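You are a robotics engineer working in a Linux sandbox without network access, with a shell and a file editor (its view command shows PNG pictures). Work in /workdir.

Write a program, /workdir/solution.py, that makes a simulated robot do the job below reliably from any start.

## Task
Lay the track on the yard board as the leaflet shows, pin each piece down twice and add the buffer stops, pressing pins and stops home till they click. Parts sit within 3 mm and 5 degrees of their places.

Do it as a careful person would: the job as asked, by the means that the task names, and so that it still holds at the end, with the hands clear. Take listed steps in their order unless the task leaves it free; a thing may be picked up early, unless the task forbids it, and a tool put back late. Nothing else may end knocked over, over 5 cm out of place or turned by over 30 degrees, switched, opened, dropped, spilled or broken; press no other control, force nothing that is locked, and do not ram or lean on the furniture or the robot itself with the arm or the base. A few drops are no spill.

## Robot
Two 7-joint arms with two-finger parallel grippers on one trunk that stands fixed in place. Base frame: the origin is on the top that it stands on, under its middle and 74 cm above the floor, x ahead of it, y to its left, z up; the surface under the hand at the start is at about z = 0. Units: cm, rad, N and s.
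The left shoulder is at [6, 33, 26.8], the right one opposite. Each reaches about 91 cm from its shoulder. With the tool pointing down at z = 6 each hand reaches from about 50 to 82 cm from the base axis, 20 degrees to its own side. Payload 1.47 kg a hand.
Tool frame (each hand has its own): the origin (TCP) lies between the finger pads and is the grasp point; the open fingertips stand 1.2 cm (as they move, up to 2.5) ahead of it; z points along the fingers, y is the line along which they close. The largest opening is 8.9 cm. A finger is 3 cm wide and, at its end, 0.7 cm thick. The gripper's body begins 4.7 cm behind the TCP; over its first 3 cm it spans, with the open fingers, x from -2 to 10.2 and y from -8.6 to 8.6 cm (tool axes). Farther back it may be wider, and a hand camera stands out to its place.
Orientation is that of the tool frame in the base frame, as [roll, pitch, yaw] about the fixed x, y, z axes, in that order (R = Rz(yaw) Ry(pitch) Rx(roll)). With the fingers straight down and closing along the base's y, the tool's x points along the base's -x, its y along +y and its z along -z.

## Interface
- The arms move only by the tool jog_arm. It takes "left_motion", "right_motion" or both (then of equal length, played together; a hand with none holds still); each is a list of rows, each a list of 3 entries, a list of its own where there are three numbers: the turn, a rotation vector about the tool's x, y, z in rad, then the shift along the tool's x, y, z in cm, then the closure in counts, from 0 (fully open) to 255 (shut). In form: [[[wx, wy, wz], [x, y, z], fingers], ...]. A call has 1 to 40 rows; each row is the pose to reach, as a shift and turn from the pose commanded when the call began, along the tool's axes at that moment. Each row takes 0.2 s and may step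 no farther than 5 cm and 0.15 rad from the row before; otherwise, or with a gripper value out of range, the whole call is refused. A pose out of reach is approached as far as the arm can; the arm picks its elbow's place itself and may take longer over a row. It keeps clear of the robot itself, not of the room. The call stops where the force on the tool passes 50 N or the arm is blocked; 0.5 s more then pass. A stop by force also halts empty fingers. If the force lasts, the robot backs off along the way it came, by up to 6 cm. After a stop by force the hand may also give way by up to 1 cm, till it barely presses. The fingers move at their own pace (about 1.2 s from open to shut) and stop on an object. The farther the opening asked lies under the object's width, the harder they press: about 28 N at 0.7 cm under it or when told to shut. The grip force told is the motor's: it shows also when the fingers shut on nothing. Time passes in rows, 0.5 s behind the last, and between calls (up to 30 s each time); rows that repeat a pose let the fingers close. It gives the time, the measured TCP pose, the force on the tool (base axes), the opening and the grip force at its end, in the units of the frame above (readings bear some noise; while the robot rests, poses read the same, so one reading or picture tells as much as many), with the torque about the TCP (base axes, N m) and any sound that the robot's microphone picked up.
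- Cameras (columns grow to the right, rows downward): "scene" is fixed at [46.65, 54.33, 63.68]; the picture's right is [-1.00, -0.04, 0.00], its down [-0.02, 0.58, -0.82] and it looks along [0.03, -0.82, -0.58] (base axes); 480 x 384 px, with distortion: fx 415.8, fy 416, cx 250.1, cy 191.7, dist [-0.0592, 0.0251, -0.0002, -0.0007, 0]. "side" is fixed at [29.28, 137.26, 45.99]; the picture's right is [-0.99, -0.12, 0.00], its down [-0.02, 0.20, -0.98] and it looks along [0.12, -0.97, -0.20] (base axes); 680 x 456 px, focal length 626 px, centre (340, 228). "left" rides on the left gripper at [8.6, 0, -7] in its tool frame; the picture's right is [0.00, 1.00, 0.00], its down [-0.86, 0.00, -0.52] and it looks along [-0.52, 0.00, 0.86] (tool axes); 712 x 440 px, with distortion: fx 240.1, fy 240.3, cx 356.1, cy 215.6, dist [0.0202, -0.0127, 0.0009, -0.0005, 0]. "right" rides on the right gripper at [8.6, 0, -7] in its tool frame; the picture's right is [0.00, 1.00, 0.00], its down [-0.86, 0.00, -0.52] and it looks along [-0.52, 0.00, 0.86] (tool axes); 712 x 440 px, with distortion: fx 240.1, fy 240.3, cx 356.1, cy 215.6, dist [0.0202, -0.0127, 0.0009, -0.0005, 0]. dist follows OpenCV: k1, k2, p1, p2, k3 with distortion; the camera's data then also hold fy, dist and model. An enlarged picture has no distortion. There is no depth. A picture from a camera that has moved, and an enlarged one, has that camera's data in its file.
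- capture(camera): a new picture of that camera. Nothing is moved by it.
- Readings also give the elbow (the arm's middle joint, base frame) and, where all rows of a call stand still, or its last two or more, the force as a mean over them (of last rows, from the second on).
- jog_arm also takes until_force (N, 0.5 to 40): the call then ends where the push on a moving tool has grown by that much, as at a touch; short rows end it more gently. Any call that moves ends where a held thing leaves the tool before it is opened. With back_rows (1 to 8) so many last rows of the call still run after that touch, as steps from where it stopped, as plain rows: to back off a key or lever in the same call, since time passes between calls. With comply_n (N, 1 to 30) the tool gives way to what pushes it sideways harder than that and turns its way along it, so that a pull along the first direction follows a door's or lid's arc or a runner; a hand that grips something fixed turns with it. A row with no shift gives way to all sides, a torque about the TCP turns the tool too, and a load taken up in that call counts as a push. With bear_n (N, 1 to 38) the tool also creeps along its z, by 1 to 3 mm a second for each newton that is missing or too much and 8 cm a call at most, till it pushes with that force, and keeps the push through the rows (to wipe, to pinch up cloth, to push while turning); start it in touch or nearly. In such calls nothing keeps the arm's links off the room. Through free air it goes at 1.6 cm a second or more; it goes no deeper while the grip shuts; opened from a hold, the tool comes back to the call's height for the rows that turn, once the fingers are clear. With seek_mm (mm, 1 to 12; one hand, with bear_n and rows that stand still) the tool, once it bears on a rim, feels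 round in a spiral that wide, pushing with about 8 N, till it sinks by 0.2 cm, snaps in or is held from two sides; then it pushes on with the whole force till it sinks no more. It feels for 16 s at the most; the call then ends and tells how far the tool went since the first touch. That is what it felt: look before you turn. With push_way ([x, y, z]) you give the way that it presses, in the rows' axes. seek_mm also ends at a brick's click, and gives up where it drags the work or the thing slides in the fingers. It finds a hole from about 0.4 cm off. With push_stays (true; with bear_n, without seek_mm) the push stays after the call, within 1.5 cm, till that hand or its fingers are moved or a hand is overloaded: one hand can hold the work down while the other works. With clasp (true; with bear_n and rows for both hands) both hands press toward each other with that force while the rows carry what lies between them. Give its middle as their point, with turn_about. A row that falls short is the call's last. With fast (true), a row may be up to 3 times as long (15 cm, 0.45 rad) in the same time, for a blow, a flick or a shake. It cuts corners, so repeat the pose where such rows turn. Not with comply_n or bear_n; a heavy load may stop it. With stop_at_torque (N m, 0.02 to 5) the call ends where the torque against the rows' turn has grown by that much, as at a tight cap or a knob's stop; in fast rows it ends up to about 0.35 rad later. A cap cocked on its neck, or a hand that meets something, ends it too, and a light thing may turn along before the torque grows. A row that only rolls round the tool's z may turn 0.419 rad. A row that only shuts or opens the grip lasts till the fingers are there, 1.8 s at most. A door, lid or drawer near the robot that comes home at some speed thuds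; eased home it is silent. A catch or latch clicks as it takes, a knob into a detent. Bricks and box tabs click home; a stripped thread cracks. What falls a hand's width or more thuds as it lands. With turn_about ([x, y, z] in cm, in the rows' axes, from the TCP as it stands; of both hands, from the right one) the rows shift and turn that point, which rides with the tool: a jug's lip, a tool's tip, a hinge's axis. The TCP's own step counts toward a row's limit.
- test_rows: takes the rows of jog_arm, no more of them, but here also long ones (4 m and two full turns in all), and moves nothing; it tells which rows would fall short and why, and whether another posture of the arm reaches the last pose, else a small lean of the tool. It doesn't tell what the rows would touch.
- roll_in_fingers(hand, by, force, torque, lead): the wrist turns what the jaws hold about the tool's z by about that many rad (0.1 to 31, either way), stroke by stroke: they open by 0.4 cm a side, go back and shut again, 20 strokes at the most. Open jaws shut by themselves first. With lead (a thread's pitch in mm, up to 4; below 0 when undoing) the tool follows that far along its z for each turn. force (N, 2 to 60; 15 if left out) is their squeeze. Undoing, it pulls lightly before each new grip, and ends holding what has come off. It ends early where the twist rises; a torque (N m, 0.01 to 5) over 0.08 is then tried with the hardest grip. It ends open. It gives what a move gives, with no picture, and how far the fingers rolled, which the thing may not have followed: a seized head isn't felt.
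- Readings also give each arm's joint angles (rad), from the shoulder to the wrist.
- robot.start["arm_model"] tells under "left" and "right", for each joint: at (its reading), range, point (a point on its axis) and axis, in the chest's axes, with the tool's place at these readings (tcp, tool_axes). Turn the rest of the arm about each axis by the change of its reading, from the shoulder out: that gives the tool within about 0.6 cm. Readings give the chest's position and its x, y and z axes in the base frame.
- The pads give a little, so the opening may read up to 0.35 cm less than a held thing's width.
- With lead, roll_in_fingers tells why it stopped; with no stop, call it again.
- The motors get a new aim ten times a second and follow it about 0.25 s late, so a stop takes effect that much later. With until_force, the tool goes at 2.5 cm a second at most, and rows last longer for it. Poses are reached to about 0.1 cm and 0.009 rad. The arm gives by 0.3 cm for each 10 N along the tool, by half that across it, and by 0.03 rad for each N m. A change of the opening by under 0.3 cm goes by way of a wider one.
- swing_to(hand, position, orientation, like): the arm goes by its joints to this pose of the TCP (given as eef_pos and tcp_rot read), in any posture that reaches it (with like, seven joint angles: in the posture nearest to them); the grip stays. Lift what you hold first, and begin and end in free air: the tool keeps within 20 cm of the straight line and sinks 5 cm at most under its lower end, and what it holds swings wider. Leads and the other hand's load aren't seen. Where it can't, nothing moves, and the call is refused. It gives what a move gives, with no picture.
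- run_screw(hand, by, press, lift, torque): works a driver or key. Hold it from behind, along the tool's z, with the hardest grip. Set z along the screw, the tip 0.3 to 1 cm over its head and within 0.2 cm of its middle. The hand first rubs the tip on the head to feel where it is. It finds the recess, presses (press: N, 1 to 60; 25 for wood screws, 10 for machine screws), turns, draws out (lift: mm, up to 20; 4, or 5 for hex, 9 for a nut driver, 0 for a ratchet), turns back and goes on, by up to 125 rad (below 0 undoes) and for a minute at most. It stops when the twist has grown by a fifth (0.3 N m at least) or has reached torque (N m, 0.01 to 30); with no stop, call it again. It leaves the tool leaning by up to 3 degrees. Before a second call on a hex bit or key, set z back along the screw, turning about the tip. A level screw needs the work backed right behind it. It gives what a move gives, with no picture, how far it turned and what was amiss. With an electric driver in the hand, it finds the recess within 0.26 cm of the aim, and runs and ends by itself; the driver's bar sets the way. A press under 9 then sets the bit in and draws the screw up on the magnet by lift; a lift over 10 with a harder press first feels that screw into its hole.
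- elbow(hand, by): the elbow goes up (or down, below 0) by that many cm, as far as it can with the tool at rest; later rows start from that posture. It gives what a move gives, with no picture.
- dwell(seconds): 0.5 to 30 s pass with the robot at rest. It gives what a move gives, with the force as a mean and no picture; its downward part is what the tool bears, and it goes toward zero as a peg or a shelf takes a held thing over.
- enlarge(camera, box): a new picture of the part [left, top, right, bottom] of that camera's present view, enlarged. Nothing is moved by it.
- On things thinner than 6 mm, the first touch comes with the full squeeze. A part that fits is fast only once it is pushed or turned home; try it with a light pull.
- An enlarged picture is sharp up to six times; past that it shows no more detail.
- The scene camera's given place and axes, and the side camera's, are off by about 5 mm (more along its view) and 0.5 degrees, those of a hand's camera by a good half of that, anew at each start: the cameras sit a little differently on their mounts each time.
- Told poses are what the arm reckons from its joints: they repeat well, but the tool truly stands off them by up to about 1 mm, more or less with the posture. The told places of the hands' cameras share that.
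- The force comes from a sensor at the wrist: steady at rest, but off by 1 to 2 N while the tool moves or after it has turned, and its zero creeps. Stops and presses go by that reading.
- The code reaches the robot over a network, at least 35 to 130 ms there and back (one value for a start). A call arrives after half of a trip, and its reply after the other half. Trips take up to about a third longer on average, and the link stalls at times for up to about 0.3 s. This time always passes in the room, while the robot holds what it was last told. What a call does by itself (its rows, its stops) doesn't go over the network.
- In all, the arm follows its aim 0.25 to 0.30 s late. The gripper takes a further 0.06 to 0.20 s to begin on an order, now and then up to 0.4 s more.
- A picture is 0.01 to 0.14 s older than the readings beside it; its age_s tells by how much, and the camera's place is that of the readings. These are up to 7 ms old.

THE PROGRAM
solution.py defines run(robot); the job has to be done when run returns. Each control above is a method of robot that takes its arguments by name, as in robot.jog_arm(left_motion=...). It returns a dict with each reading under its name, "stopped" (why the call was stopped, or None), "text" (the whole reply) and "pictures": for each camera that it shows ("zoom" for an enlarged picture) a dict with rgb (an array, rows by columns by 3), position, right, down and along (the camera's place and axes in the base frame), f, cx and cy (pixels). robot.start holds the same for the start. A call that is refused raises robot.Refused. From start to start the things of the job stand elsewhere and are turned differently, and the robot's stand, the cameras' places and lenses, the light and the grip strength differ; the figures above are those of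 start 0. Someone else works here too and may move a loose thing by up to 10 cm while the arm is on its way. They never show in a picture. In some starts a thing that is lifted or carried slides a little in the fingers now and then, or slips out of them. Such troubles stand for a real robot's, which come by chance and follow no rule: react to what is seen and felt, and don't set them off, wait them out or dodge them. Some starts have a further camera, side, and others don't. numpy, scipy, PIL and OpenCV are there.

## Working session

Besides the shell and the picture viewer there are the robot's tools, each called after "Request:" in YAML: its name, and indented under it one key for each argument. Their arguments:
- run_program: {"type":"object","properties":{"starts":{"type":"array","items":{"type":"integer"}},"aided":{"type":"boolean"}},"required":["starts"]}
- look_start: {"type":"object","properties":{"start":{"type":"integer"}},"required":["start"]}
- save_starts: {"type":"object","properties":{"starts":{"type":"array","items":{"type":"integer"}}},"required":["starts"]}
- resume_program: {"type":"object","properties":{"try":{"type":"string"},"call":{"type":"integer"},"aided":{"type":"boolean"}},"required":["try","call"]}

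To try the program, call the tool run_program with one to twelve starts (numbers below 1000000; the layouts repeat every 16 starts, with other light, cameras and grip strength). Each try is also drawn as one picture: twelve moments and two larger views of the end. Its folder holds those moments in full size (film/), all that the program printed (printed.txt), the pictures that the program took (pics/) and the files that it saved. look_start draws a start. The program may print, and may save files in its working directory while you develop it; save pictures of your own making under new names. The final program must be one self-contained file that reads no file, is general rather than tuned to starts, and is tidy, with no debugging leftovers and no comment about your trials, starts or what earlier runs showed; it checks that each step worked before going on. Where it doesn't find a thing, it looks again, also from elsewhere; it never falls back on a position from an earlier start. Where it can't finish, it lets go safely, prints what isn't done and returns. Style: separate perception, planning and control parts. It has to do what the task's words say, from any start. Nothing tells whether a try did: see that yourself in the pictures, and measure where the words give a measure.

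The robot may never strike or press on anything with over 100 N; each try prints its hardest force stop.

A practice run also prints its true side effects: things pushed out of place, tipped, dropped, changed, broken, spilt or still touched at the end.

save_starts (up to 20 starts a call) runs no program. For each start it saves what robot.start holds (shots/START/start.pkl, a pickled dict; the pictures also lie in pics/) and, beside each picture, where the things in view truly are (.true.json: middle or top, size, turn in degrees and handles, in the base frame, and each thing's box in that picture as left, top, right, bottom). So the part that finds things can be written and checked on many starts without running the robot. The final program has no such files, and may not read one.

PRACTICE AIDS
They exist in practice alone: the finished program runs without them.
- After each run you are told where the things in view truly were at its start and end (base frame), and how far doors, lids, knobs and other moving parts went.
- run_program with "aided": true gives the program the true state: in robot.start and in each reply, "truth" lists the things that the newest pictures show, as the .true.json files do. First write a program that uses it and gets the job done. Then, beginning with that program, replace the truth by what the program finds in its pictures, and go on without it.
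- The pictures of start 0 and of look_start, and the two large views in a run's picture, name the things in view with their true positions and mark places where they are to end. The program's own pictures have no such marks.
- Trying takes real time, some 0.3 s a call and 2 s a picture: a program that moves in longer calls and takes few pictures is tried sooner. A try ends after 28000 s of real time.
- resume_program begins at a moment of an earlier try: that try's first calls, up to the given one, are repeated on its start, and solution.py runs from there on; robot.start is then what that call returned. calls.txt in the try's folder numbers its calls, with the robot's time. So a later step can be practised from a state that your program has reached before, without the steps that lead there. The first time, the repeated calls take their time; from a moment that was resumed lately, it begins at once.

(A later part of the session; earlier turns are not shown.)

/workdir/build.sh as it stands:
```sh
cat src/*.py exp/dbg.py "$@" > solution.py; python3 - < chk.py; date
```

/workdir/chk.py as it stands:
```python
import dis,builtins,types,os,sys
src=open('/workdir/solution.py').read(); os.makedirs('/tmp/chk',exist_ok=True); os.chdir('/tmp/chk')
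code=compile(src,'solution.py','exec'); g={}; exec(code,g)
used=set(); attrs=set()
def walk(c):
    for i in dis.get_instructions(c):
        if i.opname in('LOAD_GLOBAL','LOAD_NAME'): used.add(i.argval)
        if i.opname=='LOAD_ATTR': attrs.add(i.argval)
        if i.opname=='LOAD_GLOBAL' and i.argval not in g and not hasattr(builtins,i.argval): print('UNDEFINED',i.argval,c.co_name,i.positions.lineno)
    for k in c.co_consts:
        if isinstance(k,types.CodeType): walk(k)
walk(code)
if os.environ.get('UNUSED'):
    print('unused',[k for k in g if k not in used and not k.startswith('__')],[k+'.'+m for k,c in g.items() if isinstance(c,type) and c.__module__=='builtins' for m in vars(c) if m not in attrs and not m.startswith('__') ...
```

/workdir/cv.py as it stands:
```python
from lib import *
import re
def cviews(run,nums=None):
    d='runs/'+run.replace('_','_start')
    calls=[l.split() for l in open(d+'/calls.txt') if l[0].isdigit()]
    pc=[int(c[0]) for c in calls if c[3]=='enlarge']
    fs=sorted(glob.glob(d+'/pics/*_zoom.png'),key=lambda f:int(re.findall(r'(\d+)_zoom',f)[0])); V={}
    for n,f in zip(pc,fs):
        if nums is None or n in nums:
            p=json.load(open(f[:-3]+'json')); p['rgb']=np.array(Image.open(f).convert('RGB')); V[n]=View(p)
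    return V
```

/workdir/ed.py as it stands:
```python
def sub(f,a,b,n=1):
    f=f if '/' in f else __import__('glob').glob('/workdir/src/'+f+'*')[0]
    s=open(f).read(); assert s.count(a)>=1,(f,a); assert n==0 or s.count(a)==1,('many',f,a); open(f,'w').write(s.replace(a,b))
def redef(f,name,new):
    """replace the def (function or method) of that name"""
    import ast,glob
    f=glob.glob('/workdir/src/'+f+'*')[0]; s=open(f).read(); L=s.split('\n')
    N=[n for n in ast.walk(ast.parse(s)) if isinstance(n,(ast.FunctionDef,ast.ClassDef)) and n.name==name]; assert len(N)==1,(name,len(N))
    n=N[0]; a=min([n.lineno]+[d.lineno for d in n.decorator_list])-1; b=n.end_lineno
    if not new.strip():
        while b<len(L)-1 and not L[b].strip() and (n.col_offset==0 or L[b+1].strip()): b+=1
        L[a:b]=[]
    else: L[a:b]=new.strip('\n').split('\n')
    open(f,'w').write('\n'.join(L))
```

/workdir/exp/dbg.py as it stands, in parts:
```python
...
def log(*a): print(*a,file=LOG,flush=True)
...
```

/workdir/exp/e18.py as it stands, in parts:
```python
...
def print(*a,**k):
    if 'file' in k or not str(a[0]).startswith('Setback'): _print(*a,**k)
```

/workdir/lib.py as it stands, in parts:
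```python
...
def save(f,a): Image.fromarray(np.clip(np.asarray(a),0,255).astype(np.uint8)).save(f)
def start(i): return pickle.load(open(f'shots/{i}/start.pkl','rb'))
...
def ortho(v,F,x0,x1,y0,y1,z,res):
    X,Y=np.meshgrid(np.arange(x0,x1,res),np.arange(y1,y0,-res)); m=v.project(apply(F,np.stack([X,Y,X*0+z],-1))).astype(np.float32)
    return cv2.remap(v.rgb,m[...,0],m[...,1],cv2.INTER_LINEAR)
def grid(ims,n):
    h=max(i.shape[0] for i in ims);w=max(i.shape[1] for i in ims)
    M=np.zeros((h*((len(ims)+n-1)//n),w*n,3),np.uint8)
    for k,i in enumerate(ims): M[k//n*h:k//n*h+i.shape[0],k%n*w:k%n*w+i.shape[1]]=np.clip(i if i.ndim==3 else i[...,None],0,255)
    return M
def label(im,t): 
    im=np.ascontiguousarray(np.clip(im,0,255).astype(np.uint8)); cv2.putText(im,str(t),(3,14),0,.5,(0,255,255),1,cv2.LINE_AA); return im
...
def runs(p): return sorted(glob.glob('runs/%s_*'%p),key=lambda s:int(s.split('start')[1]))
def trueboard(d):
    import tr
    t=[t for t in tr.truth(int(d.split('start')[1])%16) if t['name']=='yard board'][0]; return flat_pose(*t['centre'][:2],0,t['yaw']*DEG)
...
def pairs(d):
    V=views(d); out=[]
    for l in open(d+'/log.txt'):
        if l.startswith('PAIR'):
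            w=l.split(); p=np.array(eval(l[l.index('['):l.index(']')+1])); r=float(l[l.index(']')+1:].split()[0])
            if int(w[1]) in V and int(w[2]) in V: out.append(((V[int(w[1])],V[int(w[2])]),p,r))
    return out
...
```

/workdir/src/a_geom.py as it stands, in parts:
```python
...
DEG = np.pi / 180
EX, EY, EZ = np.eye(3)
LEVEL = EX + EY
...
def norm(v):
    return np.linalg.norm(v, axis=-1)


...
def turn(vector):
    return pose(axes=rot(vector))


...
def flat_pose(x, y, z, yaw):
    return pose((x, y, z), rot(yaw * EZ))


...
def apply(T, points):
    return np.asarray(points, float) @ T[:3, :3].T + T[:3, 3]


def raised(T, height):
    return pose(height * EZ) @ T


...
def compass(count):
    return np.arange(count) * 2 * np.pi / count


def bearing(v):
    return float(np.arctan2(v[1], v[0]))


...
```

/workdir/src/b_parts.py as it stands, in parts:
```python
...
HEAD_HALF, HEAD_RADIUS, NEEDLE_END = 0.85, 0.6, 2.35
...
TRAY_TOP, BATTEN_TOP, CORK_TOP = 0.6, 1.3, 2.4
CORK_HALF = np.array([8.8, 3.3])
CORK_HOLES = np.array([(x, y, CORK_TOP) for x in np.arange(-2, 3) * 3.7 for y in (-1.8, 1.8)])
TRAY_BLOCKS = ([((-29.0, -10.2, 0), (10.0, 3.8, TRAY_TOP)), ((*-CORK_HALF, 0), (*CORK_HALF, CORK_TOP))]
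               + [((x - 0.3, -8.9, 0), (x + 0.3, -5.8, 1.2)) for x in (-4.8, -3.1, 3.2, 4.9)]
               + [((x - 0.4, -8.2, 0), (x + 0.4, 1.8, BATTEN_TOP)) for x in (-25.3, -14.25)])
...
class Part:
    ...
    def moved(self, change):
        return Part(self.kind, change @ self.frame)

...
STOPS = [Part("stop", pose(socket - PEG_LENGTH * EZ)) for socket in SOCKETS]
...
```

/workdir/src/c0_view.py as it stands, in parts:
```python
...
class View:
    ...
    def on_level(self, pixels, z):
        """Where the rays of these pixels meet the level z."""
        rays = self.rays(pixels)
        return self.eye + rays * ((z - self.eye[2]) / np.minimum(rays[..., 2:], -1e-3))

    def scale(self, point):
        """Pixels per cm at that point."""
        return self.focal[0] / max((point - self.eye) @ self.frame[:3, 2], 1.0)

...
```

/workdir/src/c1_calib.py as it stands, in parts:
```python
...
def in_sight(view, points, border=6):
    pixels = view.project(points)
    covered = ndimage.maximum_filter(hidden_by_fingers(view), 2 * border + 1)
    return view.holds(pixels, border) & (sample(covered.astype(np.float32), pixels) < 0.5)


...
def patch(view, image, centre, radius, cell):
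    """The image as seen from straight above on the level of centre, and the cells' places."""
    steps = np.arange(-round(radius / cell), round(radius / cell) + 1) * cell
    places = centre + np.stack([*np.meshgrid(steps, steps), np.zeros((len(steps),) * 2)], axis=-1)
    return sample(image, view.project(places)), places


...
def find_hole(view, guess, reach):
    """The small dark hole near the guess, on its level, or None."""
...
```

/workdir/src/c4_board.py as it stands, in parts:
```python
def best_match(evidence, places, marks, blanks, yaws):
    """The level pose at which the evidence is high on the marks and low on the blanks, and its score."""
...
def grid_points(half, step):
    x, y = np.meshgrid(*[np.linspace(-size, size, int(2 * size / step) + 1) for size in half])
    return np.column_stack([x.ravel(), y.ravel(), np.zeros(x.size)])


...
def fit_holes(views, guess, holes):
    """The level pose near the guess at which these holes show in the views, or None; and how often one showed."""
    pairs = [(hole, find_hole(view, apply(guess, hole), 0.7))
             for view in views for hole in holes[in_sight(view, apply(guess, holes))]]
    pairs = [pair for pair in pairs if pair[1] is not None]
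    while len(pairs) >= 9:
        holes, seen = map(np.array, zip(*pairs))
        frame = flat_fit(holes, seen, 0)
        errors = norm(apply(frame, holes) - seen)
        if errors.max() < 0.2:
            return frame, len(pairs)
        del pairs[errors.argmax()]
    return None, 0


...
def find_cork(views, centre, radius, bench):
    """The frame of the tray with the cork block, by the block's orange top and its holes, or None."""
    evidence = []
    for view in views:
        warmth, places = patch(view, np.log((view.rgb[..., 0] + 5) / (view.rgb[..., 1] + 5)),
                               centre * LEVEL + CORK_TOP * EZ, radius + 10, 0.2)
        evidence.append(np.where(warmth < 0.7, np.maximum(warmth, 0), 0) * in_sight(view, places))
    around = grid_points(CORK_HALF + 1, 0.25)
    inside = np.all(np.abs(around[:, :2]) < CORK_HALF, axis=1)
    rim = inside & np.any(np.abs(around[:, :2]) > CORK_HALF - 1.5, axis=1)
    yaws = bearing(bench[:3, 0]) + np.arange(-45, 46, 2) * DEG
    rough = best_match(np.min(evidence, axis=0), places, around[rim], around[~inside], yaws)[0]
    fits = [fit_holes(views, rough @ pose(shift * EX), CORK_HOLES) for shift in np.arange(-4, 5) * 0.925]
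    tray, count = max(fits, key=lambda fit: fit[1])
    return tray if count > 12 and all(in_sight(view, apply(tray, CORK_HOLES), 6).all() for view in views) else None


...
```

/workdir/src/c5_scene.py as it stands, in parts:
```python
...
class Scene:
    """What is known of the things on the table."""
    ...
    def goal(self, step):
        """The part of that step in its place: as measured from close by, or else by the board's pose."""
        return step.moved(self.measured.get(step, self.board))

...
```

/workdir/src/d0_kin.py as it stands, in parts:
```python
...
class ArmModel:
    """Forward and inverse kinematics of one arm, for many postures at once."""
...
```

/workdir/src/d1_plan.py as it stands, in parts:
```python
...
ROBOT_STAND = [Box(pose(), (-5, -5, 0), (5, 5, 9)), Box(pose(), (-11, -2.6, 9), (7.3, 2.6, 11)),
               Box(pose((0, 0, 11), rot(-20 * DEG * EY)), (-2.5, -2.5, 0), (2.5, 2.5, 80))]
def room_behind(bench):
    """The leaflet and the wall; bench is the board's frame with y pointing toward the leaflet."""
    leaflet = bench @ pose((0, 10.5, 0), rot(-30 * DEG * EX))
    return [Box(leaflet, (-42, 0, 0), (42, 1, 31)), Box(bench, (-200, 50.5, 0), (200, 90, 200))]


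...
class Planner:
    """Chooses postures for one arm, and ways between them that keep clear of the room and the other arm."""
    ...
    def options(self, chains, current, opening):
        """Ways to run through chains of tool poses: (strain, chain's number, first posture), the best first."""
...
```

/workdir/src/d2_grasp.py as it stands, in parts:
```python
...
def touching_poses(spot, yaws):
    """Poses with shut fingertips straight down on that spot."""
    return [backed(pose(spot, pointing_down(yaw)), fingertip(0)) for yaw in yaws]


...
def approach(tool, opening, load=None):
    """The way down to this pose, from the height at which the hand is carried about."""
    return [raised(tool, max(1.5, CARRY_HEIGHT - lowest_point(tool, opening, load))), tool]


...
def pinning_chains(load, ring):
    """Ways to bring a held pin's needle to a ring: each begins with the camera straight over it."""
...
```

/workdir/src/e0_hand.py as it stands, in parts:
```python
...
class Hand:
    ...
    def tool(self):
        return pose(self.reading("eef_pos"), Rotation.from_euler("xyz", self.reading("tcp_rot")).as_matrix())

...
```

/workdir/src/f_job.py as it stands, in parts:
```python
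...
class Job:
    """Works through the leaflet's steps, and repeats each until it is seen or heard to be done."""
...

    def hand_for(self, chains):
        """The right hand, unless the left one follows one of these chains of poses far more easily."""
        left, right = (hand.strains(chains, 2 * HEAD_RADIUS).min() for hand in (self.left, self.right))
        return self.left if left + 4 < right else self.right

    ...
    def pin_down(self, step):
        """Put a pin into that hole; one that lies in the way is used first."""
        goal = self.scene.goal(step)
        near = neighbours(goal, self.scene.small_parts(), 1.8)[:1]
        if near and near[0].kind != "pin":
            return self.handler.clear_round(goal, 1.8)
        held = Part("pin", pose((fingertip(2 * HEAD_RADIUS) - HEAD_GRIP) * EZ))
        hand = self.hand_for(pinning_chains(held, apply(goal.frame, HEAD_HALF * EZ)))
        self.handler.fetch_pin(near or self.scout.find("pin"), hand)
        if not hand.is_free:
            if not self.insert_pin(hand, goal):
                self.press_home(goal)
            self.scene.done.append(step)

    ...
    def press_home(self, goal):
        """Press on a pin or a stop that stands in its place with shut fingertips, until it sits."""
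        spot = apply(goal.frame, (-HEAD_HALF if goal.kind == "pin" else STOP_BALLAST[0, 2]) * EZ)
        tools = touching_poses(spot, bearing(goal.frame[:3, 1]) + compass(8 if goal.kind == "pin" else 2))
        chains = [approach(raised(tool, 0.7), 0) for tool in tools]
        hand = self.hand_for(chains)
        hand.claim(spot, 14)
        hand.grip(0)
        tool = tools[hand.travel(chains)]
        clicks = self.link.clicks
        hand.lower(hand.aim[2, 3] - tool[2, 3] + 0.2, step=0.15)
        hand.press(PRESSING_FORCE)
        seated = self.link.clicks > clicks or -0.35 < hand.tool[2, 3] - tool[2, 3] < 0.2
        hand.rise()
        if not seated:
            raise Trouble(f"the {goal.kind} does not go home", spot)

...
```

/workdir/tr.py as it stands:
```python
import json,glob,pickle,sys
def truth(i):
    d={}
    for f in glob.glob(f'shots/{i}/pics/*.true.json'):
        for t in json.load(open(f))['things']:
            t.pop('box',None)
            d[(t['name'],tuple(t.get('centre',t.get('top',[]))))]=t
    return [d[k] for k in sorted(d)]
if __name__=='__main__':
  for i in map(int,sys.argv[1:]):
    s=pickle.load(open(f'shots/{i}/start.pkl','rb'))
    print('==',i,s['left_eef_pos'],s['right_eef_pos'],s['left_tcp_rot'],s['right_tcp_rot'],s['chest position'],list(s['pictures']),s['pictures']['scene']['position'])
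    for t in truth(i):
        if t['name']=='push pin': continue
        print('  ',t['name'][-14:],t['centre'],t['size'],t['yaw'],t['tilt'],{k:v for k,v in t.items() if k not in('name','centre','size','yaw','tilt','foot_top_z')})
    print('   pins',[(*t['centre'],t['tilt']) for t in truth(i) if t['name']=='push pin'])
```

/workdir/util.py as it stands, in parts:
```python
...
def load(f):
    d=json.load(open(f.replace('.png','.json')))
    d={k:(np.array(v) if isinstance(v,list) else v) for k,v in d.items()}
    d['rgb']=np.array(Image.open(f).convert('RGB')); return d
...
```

View /workdir/v/a.png

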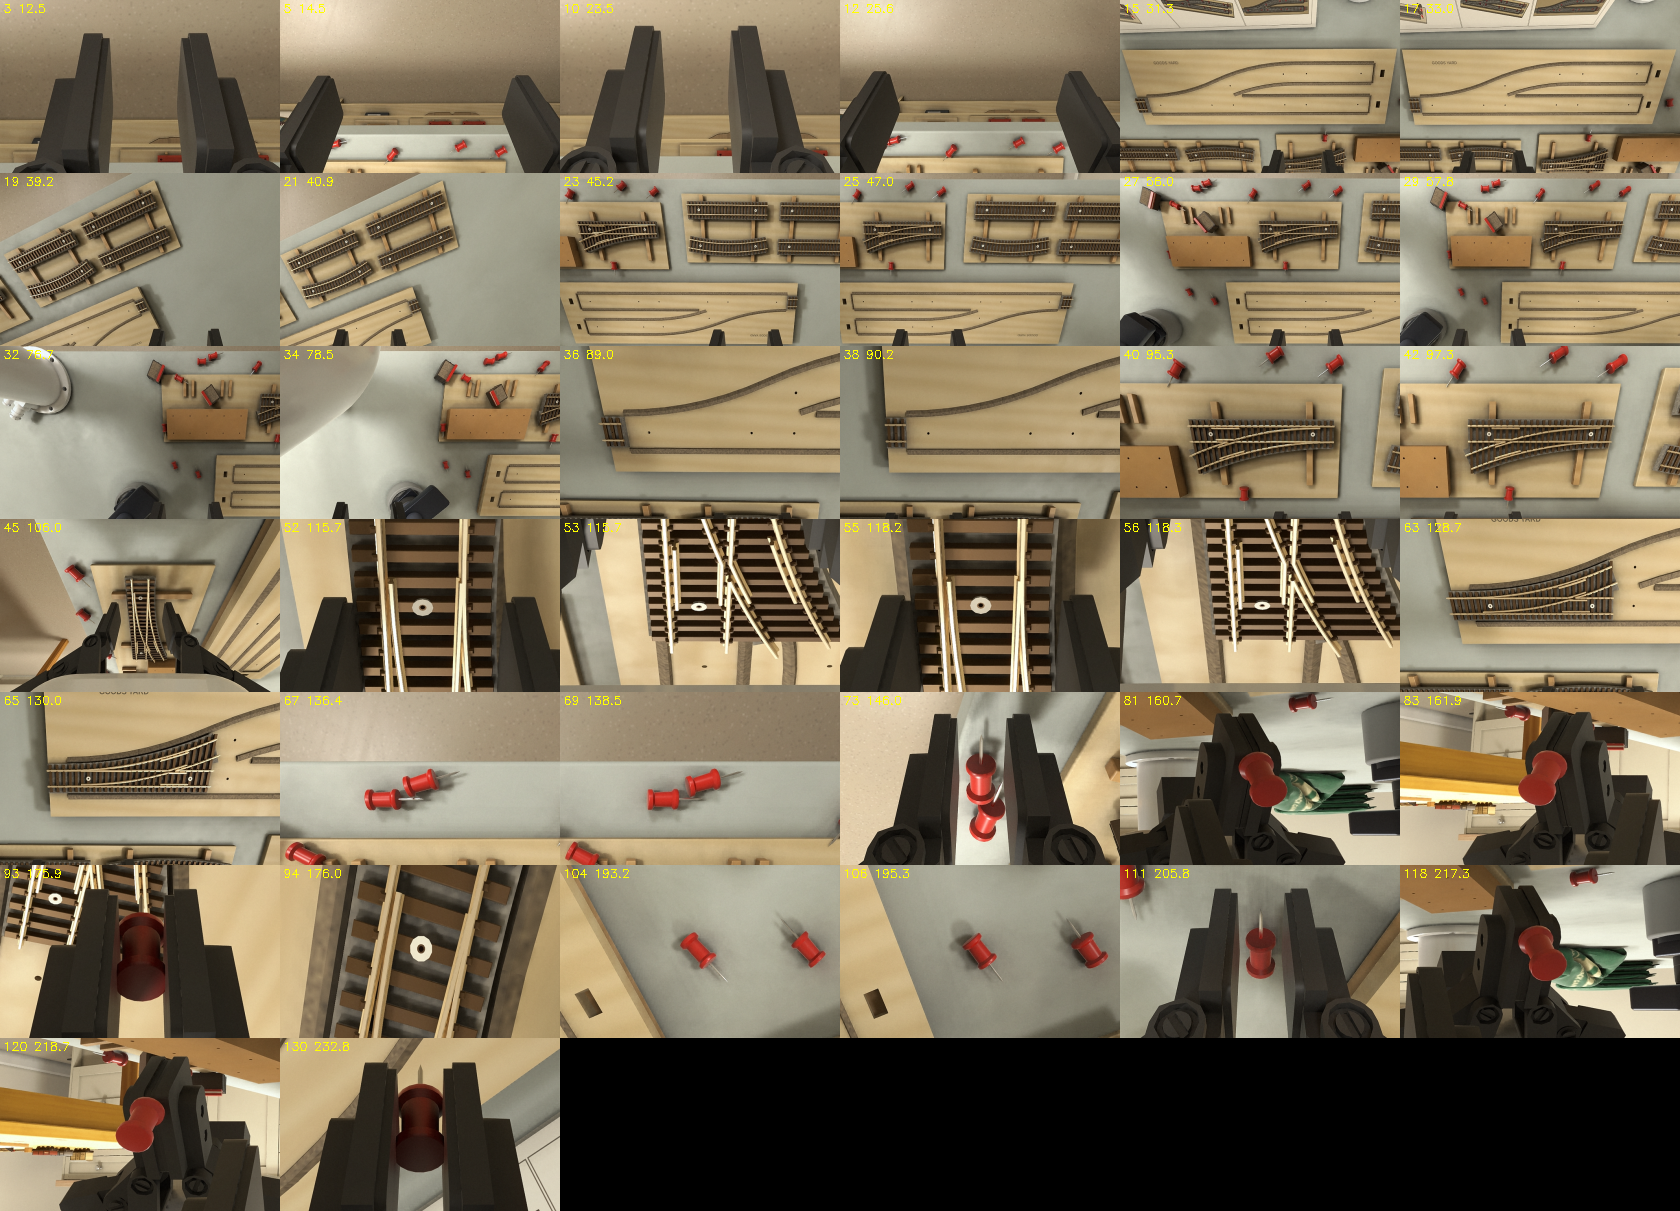

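```bash
cd /workdir && sed -n 1,152p src/d1_plan.py
```

```text
def hand_spheres(opening):
    """Coarse spheres (x, y, z, radius) round a hand and its camera, in the tool frame."""
    half = opening / 2
    spheres = [(8.8, 0, -7.3, 2.4), (6.8, 0, -11, 1.2), (4.5, 0, -15, 1.2), (-5.4, 0, -10.5, 2.6),
               (-5.4, 0, -13, 2.6), (0, 0, -17, 4.6), (0, 0, -21, 4.6)]
    for side in (-1, 1):
        spheres += [(0, side * (half + 0.4), 0.5, 2.0), (0, side * (half + 1), -2.0, 2.0),
                    (0, side * (3.5 + 0.7 * half), -5.5, 2.2), (0, side * 2.4, -8, 3.8), (0, side * 2.2, -12.5, 4.2)]
    return np.array(spheres)


def arm_spheres(model, postures, opening):
    """Centres and radii of spheres round the upper arm, forearm, wrist and hand."""
    tools, points, axes = model.forward(postures)
    shoulder, upper, elbow, wrist = (points[:, j] for j in (1, 2, 3, 4))
    along = axes[:, 4] * np.sign(np.sum(axes[:, 4] * (wrist - elbow), axis=1, keepdims=True))
    forward = tools[:, :3, 2]
    hub = points[:, 6] + forward * np.sum((wrist - points[:, 6]) * forward, axis=1, keepdims=True)
    links = [(0.55 * shoulder + 0.45 * upper, 6.5), (0.25 * shoulder + 0.75 * upper, 6.5), (upper, 5.5),
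             (elbow, 9.0), (wrist - 26 * along, 6.0), (wrist - 19 * along, 5.0), (wrist - 13 * along, 5.0),
             (wrist - 7 * along, 6.0), (wrist, 7.5), (hub, 5.0)]
    hand = hand_spheres(opening)
    centres = hand[:, :3] @ tools[:, :3, :3].transpose(0, 2, 1) + tools[:, None, :3, 3]
    return (np.concatenate([np.stack([centre for centre, _ in links], axis=1), centres], axis=1),
            np.concatenate([[radius for _, radius in links], hand[:, 3]]))


LINK_SPHERES = 10
CARRY_HEIGHT = 6.2
ROBOT_STAND = [Box(pose(), (-5, -5, 0), (5, 5, 9)), Box(pose(), (-11, -2.6, 9), (7.3, 2.6, 11)),
               Box(pose((0, 0, 11), rot(-20 * DEG * EY)), (-2.5, -2.5, 0), (2.5, 2.5, 80))]


def room_behind(bench):
    """The leaflet and the wall; bench is the board's frame with y pointing toward the leaflet."""
    leaflet = bench @ pose((0, 10.5, 0), rot(-30 * DEG * EX))
    return [Box(leaflet, (-42, 0, 0), (42, 1, 31)), Box(bench, (-200, 50.5, 0), (200, 90, 200))]


def is_definite(postures):
    """With the upper arm upright its twist is not fixed by the tool's pose, and the robot takes it out."""
    return (np.abs(postures[..., 1]) > 0.06) | (np.abs(postures[..., 2]) < 0.15)


class Planner:
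    """Chooses postures for one arm, and ways between them that keep clear of the room and the other arm."""

    def __init__(self, model):
        self.model = model
        self.room = list(ROBOT_STAND)
        self.columns = [model.shoulder, model.shoulder * (1, -1, 1)]
        self.refused = collections.deque(maxlen=40)

    def clearance(self, postures, opening, other=None):
        """The least gap to the room, the robot itself and the other arm's spheres, for each posture."""
        centres, radii = arm_spheres(self.model, postures, opening)
        gaps = distance_to(self.room, centres) - radii
        gaps[:, :LINK_SPHERES] = np.minimum(gaps, centres[..., 2] - radii - 6)[:, :LINK_SPHERES] - 1
        for column, first in zip(self.columns, (9, 0)):
            offset = centres - column
            offset[..., 2] = np.maximum(offset[..., 2], 0)
            girth = np.interp(centres[..., 2], (12, 20), (6.5, 9.5))
            gaps[:, first:] = np.minimum(gaps, norm(offset) - girth - radii)[:, first:]
        least = gaps.min(axis=1)
        own = norm(centres[:, :7, None] - centres[:, None, LINK_SPHERES:]) - radii[:7, None] - radii[LINK_SPHERES:]
        least = np.minimum(least, own.min(axis=(1, 2)) + 1)
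        if other is not None:
            apart = norm(centres[:, :, None] - other[0]) - radii[:, None] - other[1]
            least = np.minimum(least, apart.min(axis=(1, 2)))
        return least

    def options(self, chains, current, opening):
        """Ways to run through chains of tool poses: (strain, chain's number, first posture), the best first."""
        if not chains:
            return []
        seeds = [np.vstack([self.model.seeds(chain[0]), current]) for chain in chains]
        number = np.repeat(np.arange(len(chains)), len(seeds[0]))
        chains = np.array(chains)
        flanges = chains[..., :3, 3] - 24 * chains[..., :3, 2]
        near = (norm(flanges - self.model.shoulder).max(axis=1) < 80)[number]
        q, first, number, cost = np.vstack(seeds)[near], None, number[near], np.zeros(near.sum())
        for step in range(chains.shape[1]):
            if not len(q):
                return []
            q, good = self.model.solve(chains[number, step], q)
            first = q if first is None else first
            margin, gap, dexterity = self.model.margin(q), self.clearance(q, opening), self.model.dexterity(q)
            good &= (margin > 0.03) & (np.abs(q[:, 6]) < self.model.high[6] - 0.12)
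            good &= (np.abs(q - first).max(axis=1) < 2.2) & (gap > 0.3) & (dexterity > 0.07) & is_definite(first)
            strain = (8 * np.maximum(0, 0.4 - margin) + 0.5 * np.maximum(0, 3 - gap)
                      + 30 * np.maximum(0, 0.2 - dexterity) + 0.8 * np.abs(q[:, 2]) + 0.3 * np.abs(q[:, 4]))
            q, first, number, cost = q[good], first[good], number[good], np.maximum(cost, strain)[good]
        cost += 0.2 * np.abs(first - current).max(axis=1)
        cost += np.minimum(sum(np.abs(first - posture)[:, :5].max(axis=1) < 0.35 for posture in self.refused), 8)
        return [(cost[k], number[k], first[k]) for k in np.argsort(cost)]

    def route(self, start, goal, opening, other, load=None):
        """Postures to swing through, or None. The hand and its load (points in the tool frame) pass over the kit."""
        outline = hand_spheres(opening)
        if load is not None:
            outline = np.vstack([outline, np.column_stack([load, np.zeros(len(load))])])

        def gaps(postures):
            rows = self.model.forward(postures)[0][:, 2]
            lowest = (rows[:, :3] @ outline[:, :3].T + rows[:, 3:] - outline[:, 3]).min(axis=1)
            return np.minimum(self.clearance(postures, opening, other), lowest - (CARRY_HEIGHT - 1.7))

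        def is_clear(stops):
            legs = [np.linspace(a, b, 3 + int(np.abs(a - b).max() / 0.07)) for a, b in zip(stops, stops[1:])]
            path = np.vstack(legs)
            places = self.model.forward(path)[0][:, :3, 3]
            wanted = np.min([gap - 0.3 + 0.1 * norm(places - end) for gap, end in zip(gaps(ends), places[[0, -1]])], 0)
            return all(map(self.can_swing, legs)) and np.all(gaps(path) >= np.minimum(wanted, 1.0))

        ends = np.array([start, goal])
        for vias in self.detours(start, goal, straight=load is not None):
            if all(map(is_definite, vias)) and is_clear([start, *vias, goal]):
                return [*vias, goal]
        return None

    def detours(self, start, goal, straight):
        """Lists of postures to pass on the way, from the plainest to the most roundabout."""
        def between(shares):
            seeds = start + np.outer(shares, goal - start)
            return seeds, self.model.forward(seeds)[0]

        first, last = between([0, 1])[1]
        if straight and pose_gap(first, last)[0] > 15:
            shares = np.linspace(0, 1, 2 + int(pose_gap(first, last)[0] / 15))[1:-1]
            seeds, targets = between(shares)
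            for lift in (0, 2):
                targets[:, :3, 3] = first[:3, 3] + np.outer(shares, last[:3, 3] - first[:3, 3]) + lift * EZ
                vias, good = self.model.solve(targets, seeds)
                if good.all():
                    yield vias
        yield []
        roomy = self.model.shoulder * (1, 0.7, 0) + (38, 0, 0)
        for lift, draw in ((0, 0), (3, 0), (6, 0), (3, 0.4), (10, 0), (8, 0.4), (18, 0), (16, 0.5), (10, 1), (22, 1)):
            for shares in ([0.5], [0.0], [1.0], [0.25, 0.75], [0.0, 1.0], [0.0, 0.5, 1.0]):
                seeds, targets = between(shares)
                targets[:, :2, 3] += draw * (roomy - targets[:, :3, 3])[:, :2]
                targets[:, 2, 3] += lift
                vias, good = self.model.solve(targets, seeds)
                if good.all():
                    yield vias

    def can_swing(self, leg):
        """Whether the tool keeps near enough to the straight line for a swing to be accepted."""
        places = self.model.forward(leg)[0][:, :3, 3]
        line = np.linspace(places[0], places[-1], len(places))
        return norm(places - line).max() < 16 and places[:, 2].min() > line[:, 2].min() - 3.5
```

```bash
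cd /workdir && cat > t_tray.py <<'EOF'
from cv import *
prs=[(27,29),(32,34),(581,583),(635,637),(683,685),(851,853),(852,854),(1052,1054)]
V=cviews('055_122',[n for p in prs for n in p]+[688,690]); B=flat_pose(36.8,-31.1,0,135*DEG); T=None; ims=[]
for a,b in prs:
    if a not in V: continue
    c=V[a].on_level(np.array([356.,220]),1)
    t=find_cork([V[a],V[b]],c,20 if a<40 else 15,B)
    print(a,None if t is None else (t[:2,3],bearing(t[:3,0])/DEG))
    T=t if t is not None else T
    im=np.ascontiguousarray(ortho(V[a],T,-31,12,-12,6,1.3,0.052).astype(np.uint8))
    for lo,hi in TRAY_BLOCKS: cv2.rectangle(im,(int((lo[0]+31)/.052),int((6-lo[1])/.052)),(int((hi[0]+31)/.052),int((6-hi[1])/.052)),(0,255,0),1)
    ims.append(label(im,a))
save('v/a.png',grid(ims,2))
EOF
python3 t_tray.py
```

```text
27 (array([25.345,  1.703]), 135.23467375024367)
32 (array([25.424,  1.739]), 135.23943472877895)
581 (array([27.917, -0.975]), 135.293963896974)
635 (array([25.383,  1.683]), 135.31608218335575)
683 None
852 None
1052 (array([25.536,  1.692]), 136.03037689643688)
```

View /workdir/v/a.png

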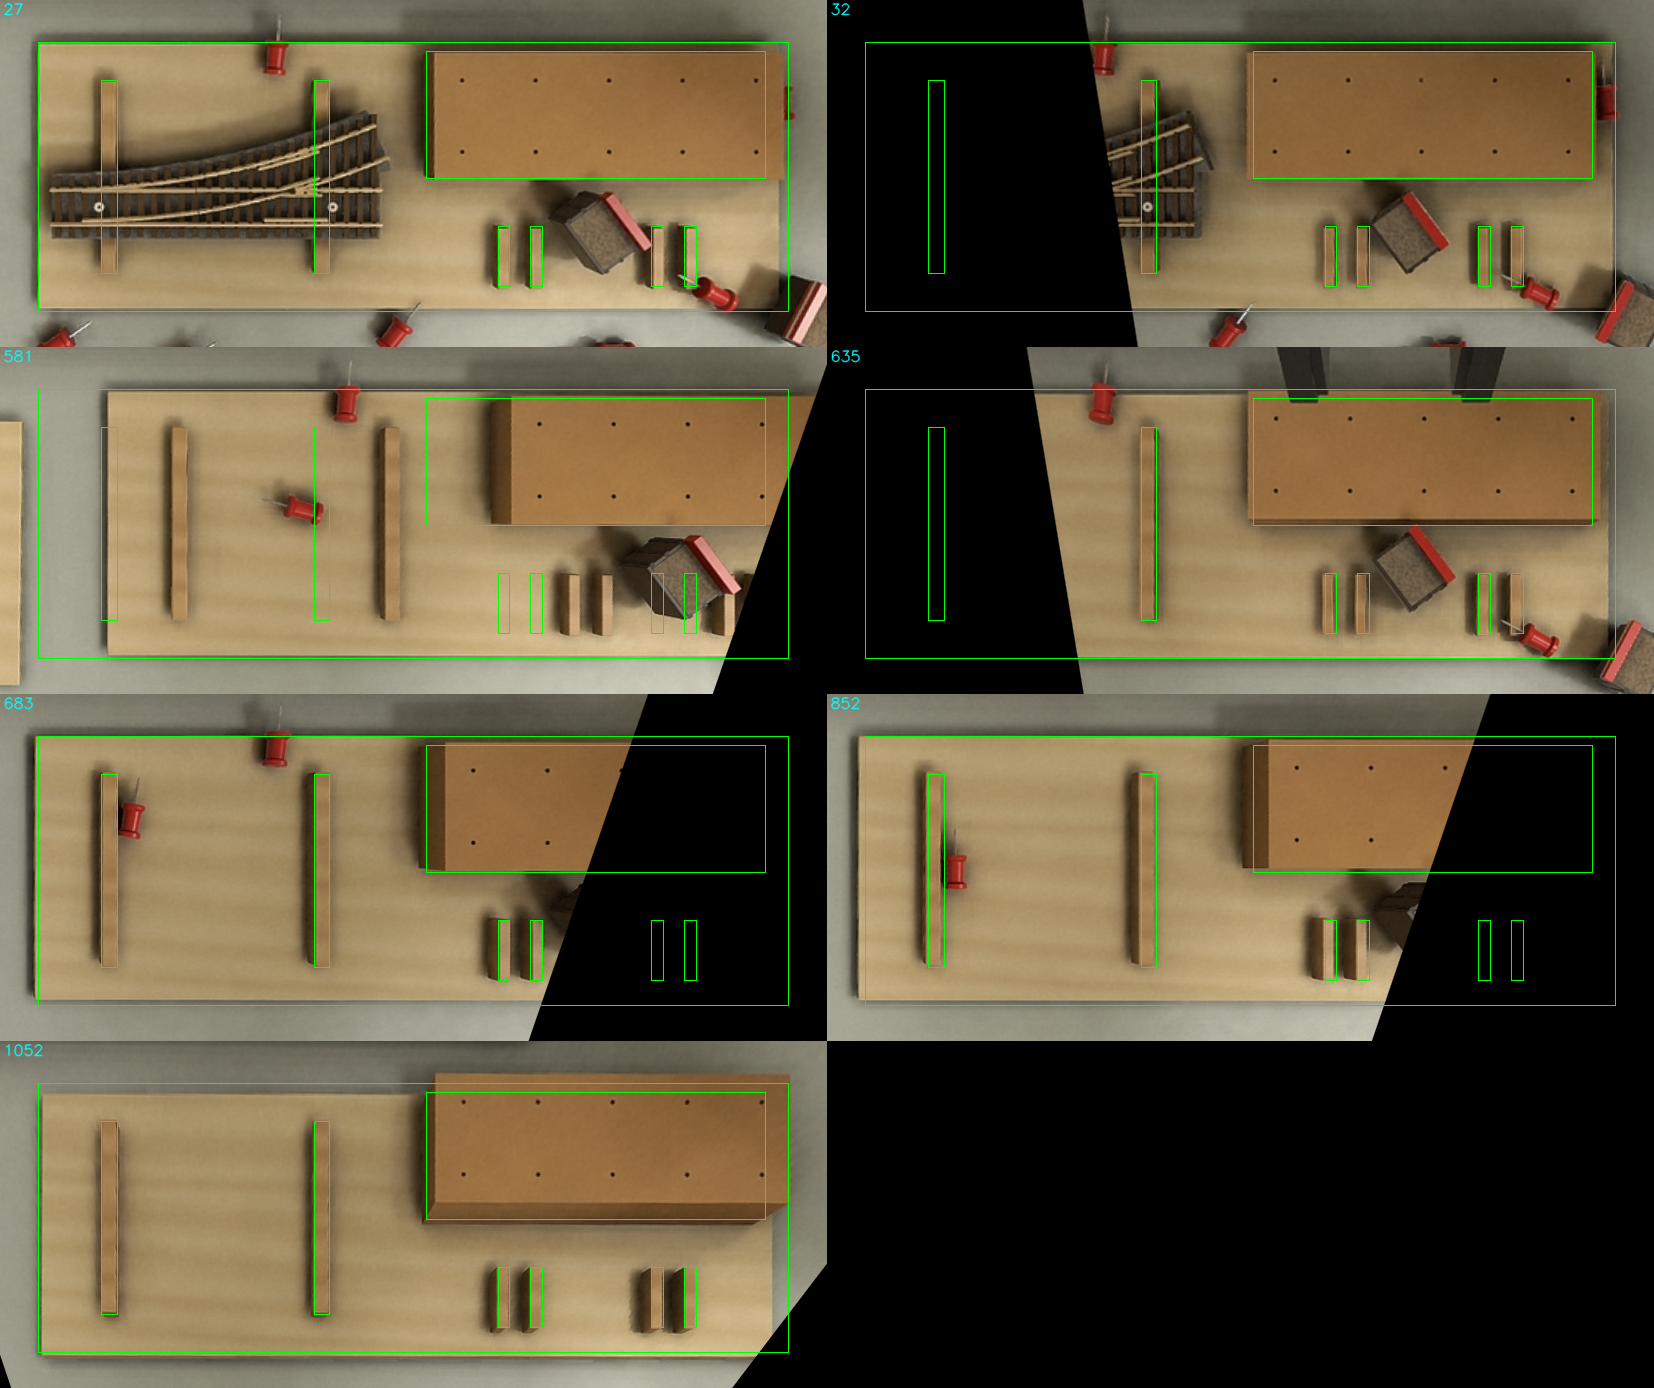

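```bash
cd /workdir && cp -r src src_bak_ctx8 && python3 - <<'EOF'
from ed import *
sub('c4','''or None; and how often one showed."""''','''or None; and each hole that showed."""''')
sub('c4','''            return frame, len(pairs)
        del pairs[errors.argmax()]
    return None, 0
''','''            return frame, holes
        del pairs[errors.argmax()]
    return None, holes[:0]
''')
sub('c4','''    tray, count = max(fits, key=lambda fit: fit[1])
    return tray if count > 12 and all(in_sight(view, apply(tray, CORK_HOLES), 6).all() for view in views) else None
''','''    tray, holes = max(fits, key=lambda fit: len(fit[1]))
    both_ends_show = all(np.sum(holes[:, 0] == end) >= 2 for end in CORK_HOLES[[0, -1], 0])
    return tray if len(holes) > 12 and both_ends_show else None
''')
EOF
cat > t_tray2.py <<'EOF'
from cv import *
for d in runs('055'):
    run='055_'+d.split('start')[1]; B=trueboard(d)
    if B[0,0]>0: B=B@turn(np.pi*EZ)
    calls=[l.split() for l in open(d+'/calls.txt') if l[0].isdigit()]
    pc=[int(c[0]) for c in calls if c[3]=='enlarge']
    fs=sorted(glob.glob(d+'/pics/*_zoom.json'),key=lambda f:int(re.findall(r'(\d+)_zoom',f)[0]))
    J={n:json.load(open(f)) for n,f in zip(pc,fs)}
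    wide=[n for n in J if 220*(J[n]['position'][2]-1)/J[n]['f']>12]
    V=cviews(run,wide); out=[]; T0=None; skip=set()
    for a in wide:
        if a+2 in V and a not in skip:
            skip.add(a+2)
            t=find_cork([V[a],V[a+2]],V[a].on_level(np.array([356.,220]),1),20 if a<40 else 15,B)
            if t is not None:
                T0=t if T0 is None else T0; out.append('%d:%.1f'%(a,norm(apply(t,(-25,0,0))-apply(T0,(-25,0,0)))))
    print(run,len(skip),*out)
EOF
python3 t_tray2.py
cat > t_press.py <<'EOF'
from lib import *
import tr
for i in range(16):
    s=start(i); t=[t for t in tr.truth(i) if t['name']=='yard board'][0]; B=flat_pose(*t['centre'][:2],0,t['yaw']*DEG); bench=B if B[0,0]<0 else B@turn(np.pi*EZ)
    row=[]
    for st in STOPS:
        g=st.moved(B); spot=apply(g.frame,2.35*EZ)
        for side in('left','right'):
            P=Planner(ArmModel(s,side)); P.room=ROBOT_STAND+room_behind(bench)
            ch=[approach(raised(x,0.7),0) for x in touching_poses(spot,bearing(g.frame[:3,1])+compass(4))]
            c=np.full(4,np.inf)
            for a,n,_ in P.options(ch,np.array(s[side+'_joint angles']),0.01)[::-1]: c[n]=a
            row.append(side[0]+' '+' '.join('%4.1f'%x for x in c))
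    print(i,np.round(B[:2,3]),' | '.join(row))
EOF
python3 t_press.py
```

```text
055_117 12 27:0.0 33:0.3 299:0.2 655:0.2 708:0.1
055_118 14 27:0.0 33:0.3 37:0.1 41:0.3
055_119 12 27:0.0 33:0.2 614:0.6 725:0.2 729:0.5
055_120 11 28:0.0 34:0.3 38:0.2 660:0.2
055_121 8
055_122 26 27:0.0 32:0.1 635:0.1 1052:0.5 1056:0.5
055_123 11 32:0.0 309:0.2 609:0.1 648:0.4
055_124 17 27:0.0 33:0.1 136:0.0 484:0.4 581:0.1 635:0.3 678:0.3 732:0.6 772:0.7
055_125 9 27:0.0 33:0.2
055_126 8 32:0.0
055_127 10 27:0.0 33:0.0 37:0.1 394:0.1
055_128 9 27:0.0 33:0.1 627:0.1
0 [ 47. -42.] l  0.2  0.6  0.9  0.2 | r  3.1  3.1  3.4  3.7 | l  0.2  0.5  0.9  0.7 | r  1.7  1.5  1.7  2.0
1 [ 37. -31.] l  0.8  0.6  0.9  0.2 | r  3.9  inf  4.1  3.8 | l  0.3  0.6  0.9  0.3 | r  1.9  2.3  2.0  1.7
2 [ 47. -42.] l  0.3  0.6  0.9  0.2 | r  3.1  3.1  3.4  3.7 | l  0.2  0.6  0.9  0.5 | r  1.7  1.5  1.7  2.1
3 [ 44. -31.] l  0.3  0.6  0.9  0.6 | r  3.4  3.4  3.6  3.6 | l  0.3  0.6  0.9  0.6 | r  1.4  0.6  0.8  1.1
4 [ 44. -31.] l  0.3  0.6  0.9  0.5 | r  3.5  3.4  3.6  3.6 | l  0.3  0.6  0.9  0.7 | r  1.4  0.6  0.8  1.1
5 [ 47. -42.] l  0.2  0.6  0.9  0.2 | r  3.1  3.2  3.5  3.8 | l  0.2  0.5  0.9  0.8 | r  1.8  1.6  1.9  2.1
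6 [ 44. -31.] l  0.3  0.6  0.9  0.3 | r  3.2  3.8  3.5  3.2 | l  0.3  0.6  0.9  0.7 | r  1.3  1.0  0.7  0.4
7 [ 47. -42.] l  0.3  0.6  0.9  0.2 | r  3.1  3.2  3.4  3.7 | l  0.2  0.6  0.9  0.5 | r  1.8  1.6  1.8  2.1
8 [ 44. -31.] l  0.3  0.6  0.9  0.3 | r  3.3  3.4  3.6  3.6 | l  0.3  0.6  0.9  0.7 | r  1.4  0.6  0.8  1.1
9 [ 47. -42.] l  0.3  0.6  0.9  0.2 | r  3.1  3.2  3.4  3.7 | l  0.2  0.6  0.9  0.5 | r  1.8  1.5  1.8  2.1
10 [ 37. -31.] l  0.8  0.7  1.0  0.3 | r  3.9  inf  4.1  3.8 | l  0.3  0.6  1.0  0.6 | r  2.0  2.3  2.0  1.6
11 [ 47. -42.] l  0.2  0.6  0.9  0.2 | r  3.1  3.2  3.4  3.7 | l  0.2  0.5  0.9  0.8 | r  1.8  1.5  1.7  2.1
12 [ 47. -42.] l  0.2  0.6  0.9  0.2 | r  3.2  3.2  3.4  3.7 | l  0.2  0.5  0.9  0.8 | r  1.8  1.6  1.8  2.0
13 [ 44. -31.] l  0.3  0.6  1.0  0.6 | r  3.4  3.4  3.6  3.6 | l  0.3  0.6  0.9  0.6 | r  1.4  0.6  0.8  1.1
14 [ 47. -42.] l  0.2  0.6  0.9  0.2 | r  3.1  3.1  3.4  3.7 | l  0.2  0.5  0.9  0.5 | r  1.8  1.5  1.8  2.1
15 [ 47. -42.] l  inf  inf  inf  inf | r  0.8  1.6  0.3  0.4 | l  inf  inf  inf  inf | r  0.8  2.3  0.3  0.5
```

```bash
cd /workdir && cat > t_tray3.py <<'EOF'
from cv import *
ims=[]
for run,pr in (('055_121',None),('055_123',None),('055_126',None)):
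    V=cviews(run,range(22,44)); B=flat_pose(47.4,-41.7,0,135*DEG); ks=sorted(V)
    for a in ks[2:6:2]:
        views=[V[a],V[a+2]]; centre=V[a].on_level(np.array([356.,220]),1); radius=20
        evidence=[]
        for view in views:
            warmth, places = patch(view, np.log((view.rgb[..., 0] + 5) / (view.rgb[..., 1] + 5)), centre * LEVEL + CORK_TOP * EZ, radius + 10, 0.2)
            evidence.append(np.where(warmth < 0.7, np.maximum(warmth, 0), 0) * in_sight(view, places))
        around = grid_points(CORK_HALF + 1, 0.25)
        inside = np.all(np.abs(around[:, :2]) < CORK_HALF, axis=1)
        rim = inside & np.any(np.abs(around[:, :2]) > CORK_HALF - 1.5, axis=1)
        yaws = bearing(B[:3, 0]) + np.arange(-45, 46, 2) * DEG
        rough,score = best_match(np.min(evidence, axis=0), places, around[rim], around[~inside], yaws)
        print(run,a,rough[:2,3],round(score,3),[sum(find_hole(v,h,.7) is not None for h in apply(rough,CORK_HOLES)) for v in views],[round(v.scale(rough[:3,3]),1) for v in views])
        ims.append(label(ortho(V[a],rough,-12,12,-6,6,2.4,0.045),run+' '+str(a)))
save('v/a.png',grid(ims,3))
EOF
python3 t_tray3.py
```

```text
055_121 27 [ 35.754 -10.454] 0.176 [10, 10] [np.float64(11.0), np.float64(10.9)]
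055_121 33 [34.959 -9.63 ] 0.172 [9, 10] [np.float64(11.0), np.float64(10.9)]
055_123 27 [35.627 -8.979] 0.171 [10, 9] [np.float64(10.6), np.float64(10.6)]
055_123 32 [35.546 -9.035] 0.167 [10, 9] [np.float64(10.6), np.float64(10.6)]
055_126 27 [35.514 -8.988] 0.166 [10, 10] [np.float64(10.7), np.float64(10.7)]
055_126 32 [35.418 -9.03 ] 0.161 [10, 10] [np.float64(10.6), np.float64(10.6)]
```

View /workdir/v/a.png

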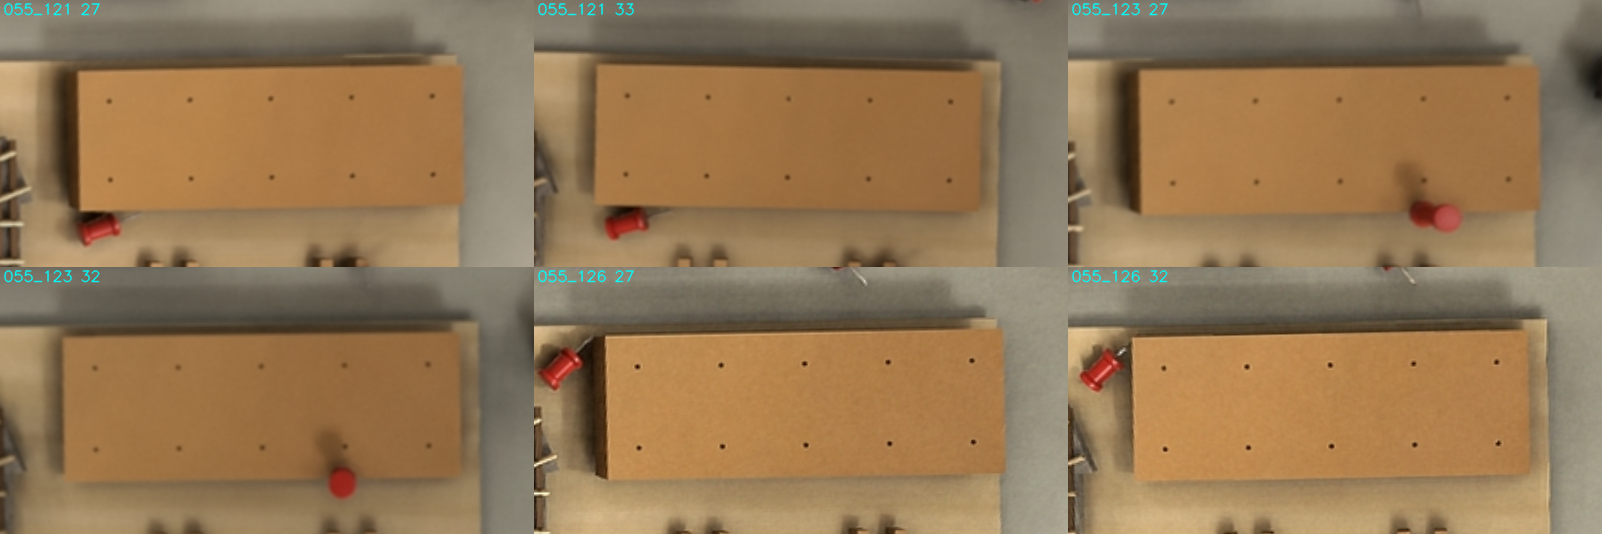

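```bash
cd /workdir && cat > t_tray4.py <<'EOF'
from lib import *
for d in runs('049')+runs('054')+runs('036'):
    B=trueboard(d)
    if B[0,0]>0: B=B@turn(np.pi*EZ)
    P=[]
    for l in open(d+'/log.txt'):
        if l.startswith('PAIR'):
            w=l.split(); p=np.array(eval(l[l.index('['):l.index(']')+1])); r=float(l[l.index(']')+1:].split()[0])
            if r>12: P.append((int(w[1]),int(w[2]),p,r))
    V=views(d,{n for p in P for n in p[:2]}); T0=None; out=[]
    for a,b,p,r in P:
        if a in V and b in V:
            t=find_cork([V[a],V[b]],p,r,B)
            if t is not None:
                T0=t if T0 is None else T0; out.append('%d:%.1f'%(a,norm(apply(t,(-25,0,0))-apply(T0,(-25,0,0)))))
    print(d[5:],len(P),*out)
EOF
python3 t_tray4.py
```

```text
049_start92 9 27:0.0 33:0.2 387:0.1 543:0.1 597:0.3 641:0.3 694:0.6
049_start93 24 27:0.0 33:0.0 232:0.1 236:0.1 257:0.1 262:0.0 286:0.0 307:0.0 328:0.0 349:0.0 431:0.1 700:0.0
049_start94 4 27:0.0 33:0.1
049_start95 9 27:0.0 33:0.2 37:0.1 541:0.1 545:0.1
049_start96 5 27:0.0 33:0.0 423:0.1
049_start97 4 27:0.0 32:0.0
049_start98 14 27:0.0 33:0.1 37:0.1 573:0.1
049_start99 7 27:0.0 33:0.1 83:0.0
049_start101 6 28:0.0 34:0.2 590:0.1 637:0.4
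049_start102 4 29:0.0 35:0.1
049_start103 17 27:0.0 33:0.1 244:0.1 248:0.0 620:0.0 624:0.0 645:0.0 661:0.1
049_start104 5 27:0.0 33:0.2 37:0.2
054_start5 9 27:0.0 33:0.1 55:0.2 294:0.1
054_start12 9 27:0.0 33:0.1 55:0.1 178:0.1 263:0.1 333:0.1
054_start23 8 27:0.0 33:0.1 55:0.1 77:0.0 209:0.2
054_start109 14 27:0.0 33:0.2 57:0.2 79:0.2 111:0.2 347:0.2 409:0.1
036_start80 7 27:0.0 33:0.0 325:0.0 617:0.1
036_start81 9 27:0.0 31:0.0 606:0.1 754:0.1
036_start82 7 27:0.0 32:0.0 281:0.1
036_start83 4 27:0.0 33:0.1
036_start84 5 27:0.0 33:0.1 285:0.0
036_start85 6 28:0.0 34:0.1 612:0.1 664:0.4
036_start86 4 28:0.0 34:0.0
036_start87 5 27:0.0 33:0.1 583:0.1
036_start88 5 27:0.0 33:0.2 37:0.1
036_start89 4 27:0.0 33:0.1
036_start90 5 27:0.0 33:0.1
036_start91 9 27:0.0 32:0.2 36:0.1 40:0.1 159:0.1 723:0.0 761:0.4
```

```bash
cd /workdir && python3 - <<'EOF'
from ed import *
sub('f_','''    def hand_for(self, chains):
        """The right hand, unless the left one follows one of these chains of poses far more easily."""''','''    def hand_for(self, chains, lead):
        """The right hand, unless the left one follows one of these chains of poses more easily by that lead."""''')
sub('f_','left + 4 < right','left + lead < right')
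sub('f_','hand = self.hand_for(pinning_chains(held, apply(goal.frame, HEAD_HALF * EZ)))','hand = self.hand_for(pinning_chains(held, apply(goal.frame, HEAD_HALF * EZ)), lead=4)')
sub('f_','hand = self.hand_for(chains)','hand = self.hand_for(chains, lead=1)')
EOF
cat > exp/e19.py <<'EOF'
MAXCALL=500
Scene.open_steps=lambda s:[p for p in STOPS if p not in s.done]
Job.review=lambda s:None
_add=Job.add_stop; FAKED=set()
def _add_stop(self,step):
    _add(self,step)
    if step in self.scene.done and step not in FAKED:
        FAKED.add(step); log('FAKEPOP'); self.link.pops.append(self.scene.goal(step).middle)
Job.add_stop=_add_stop
_ph=Job.press_home
def _press(self,goal):
    c=self.link.clicks; _ph(self,goal); print('pressed',goal.kind,'clicks',self.link.clicks-c,'pops',len(self.link.pops),'left' if norm(self.left.tool[:3,3]-goal.middle)<8 else 'right')
Job.press_home=_press
EOF
sh build.sh exp/e19.py
```

```text
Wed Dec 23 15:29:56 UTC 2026
```

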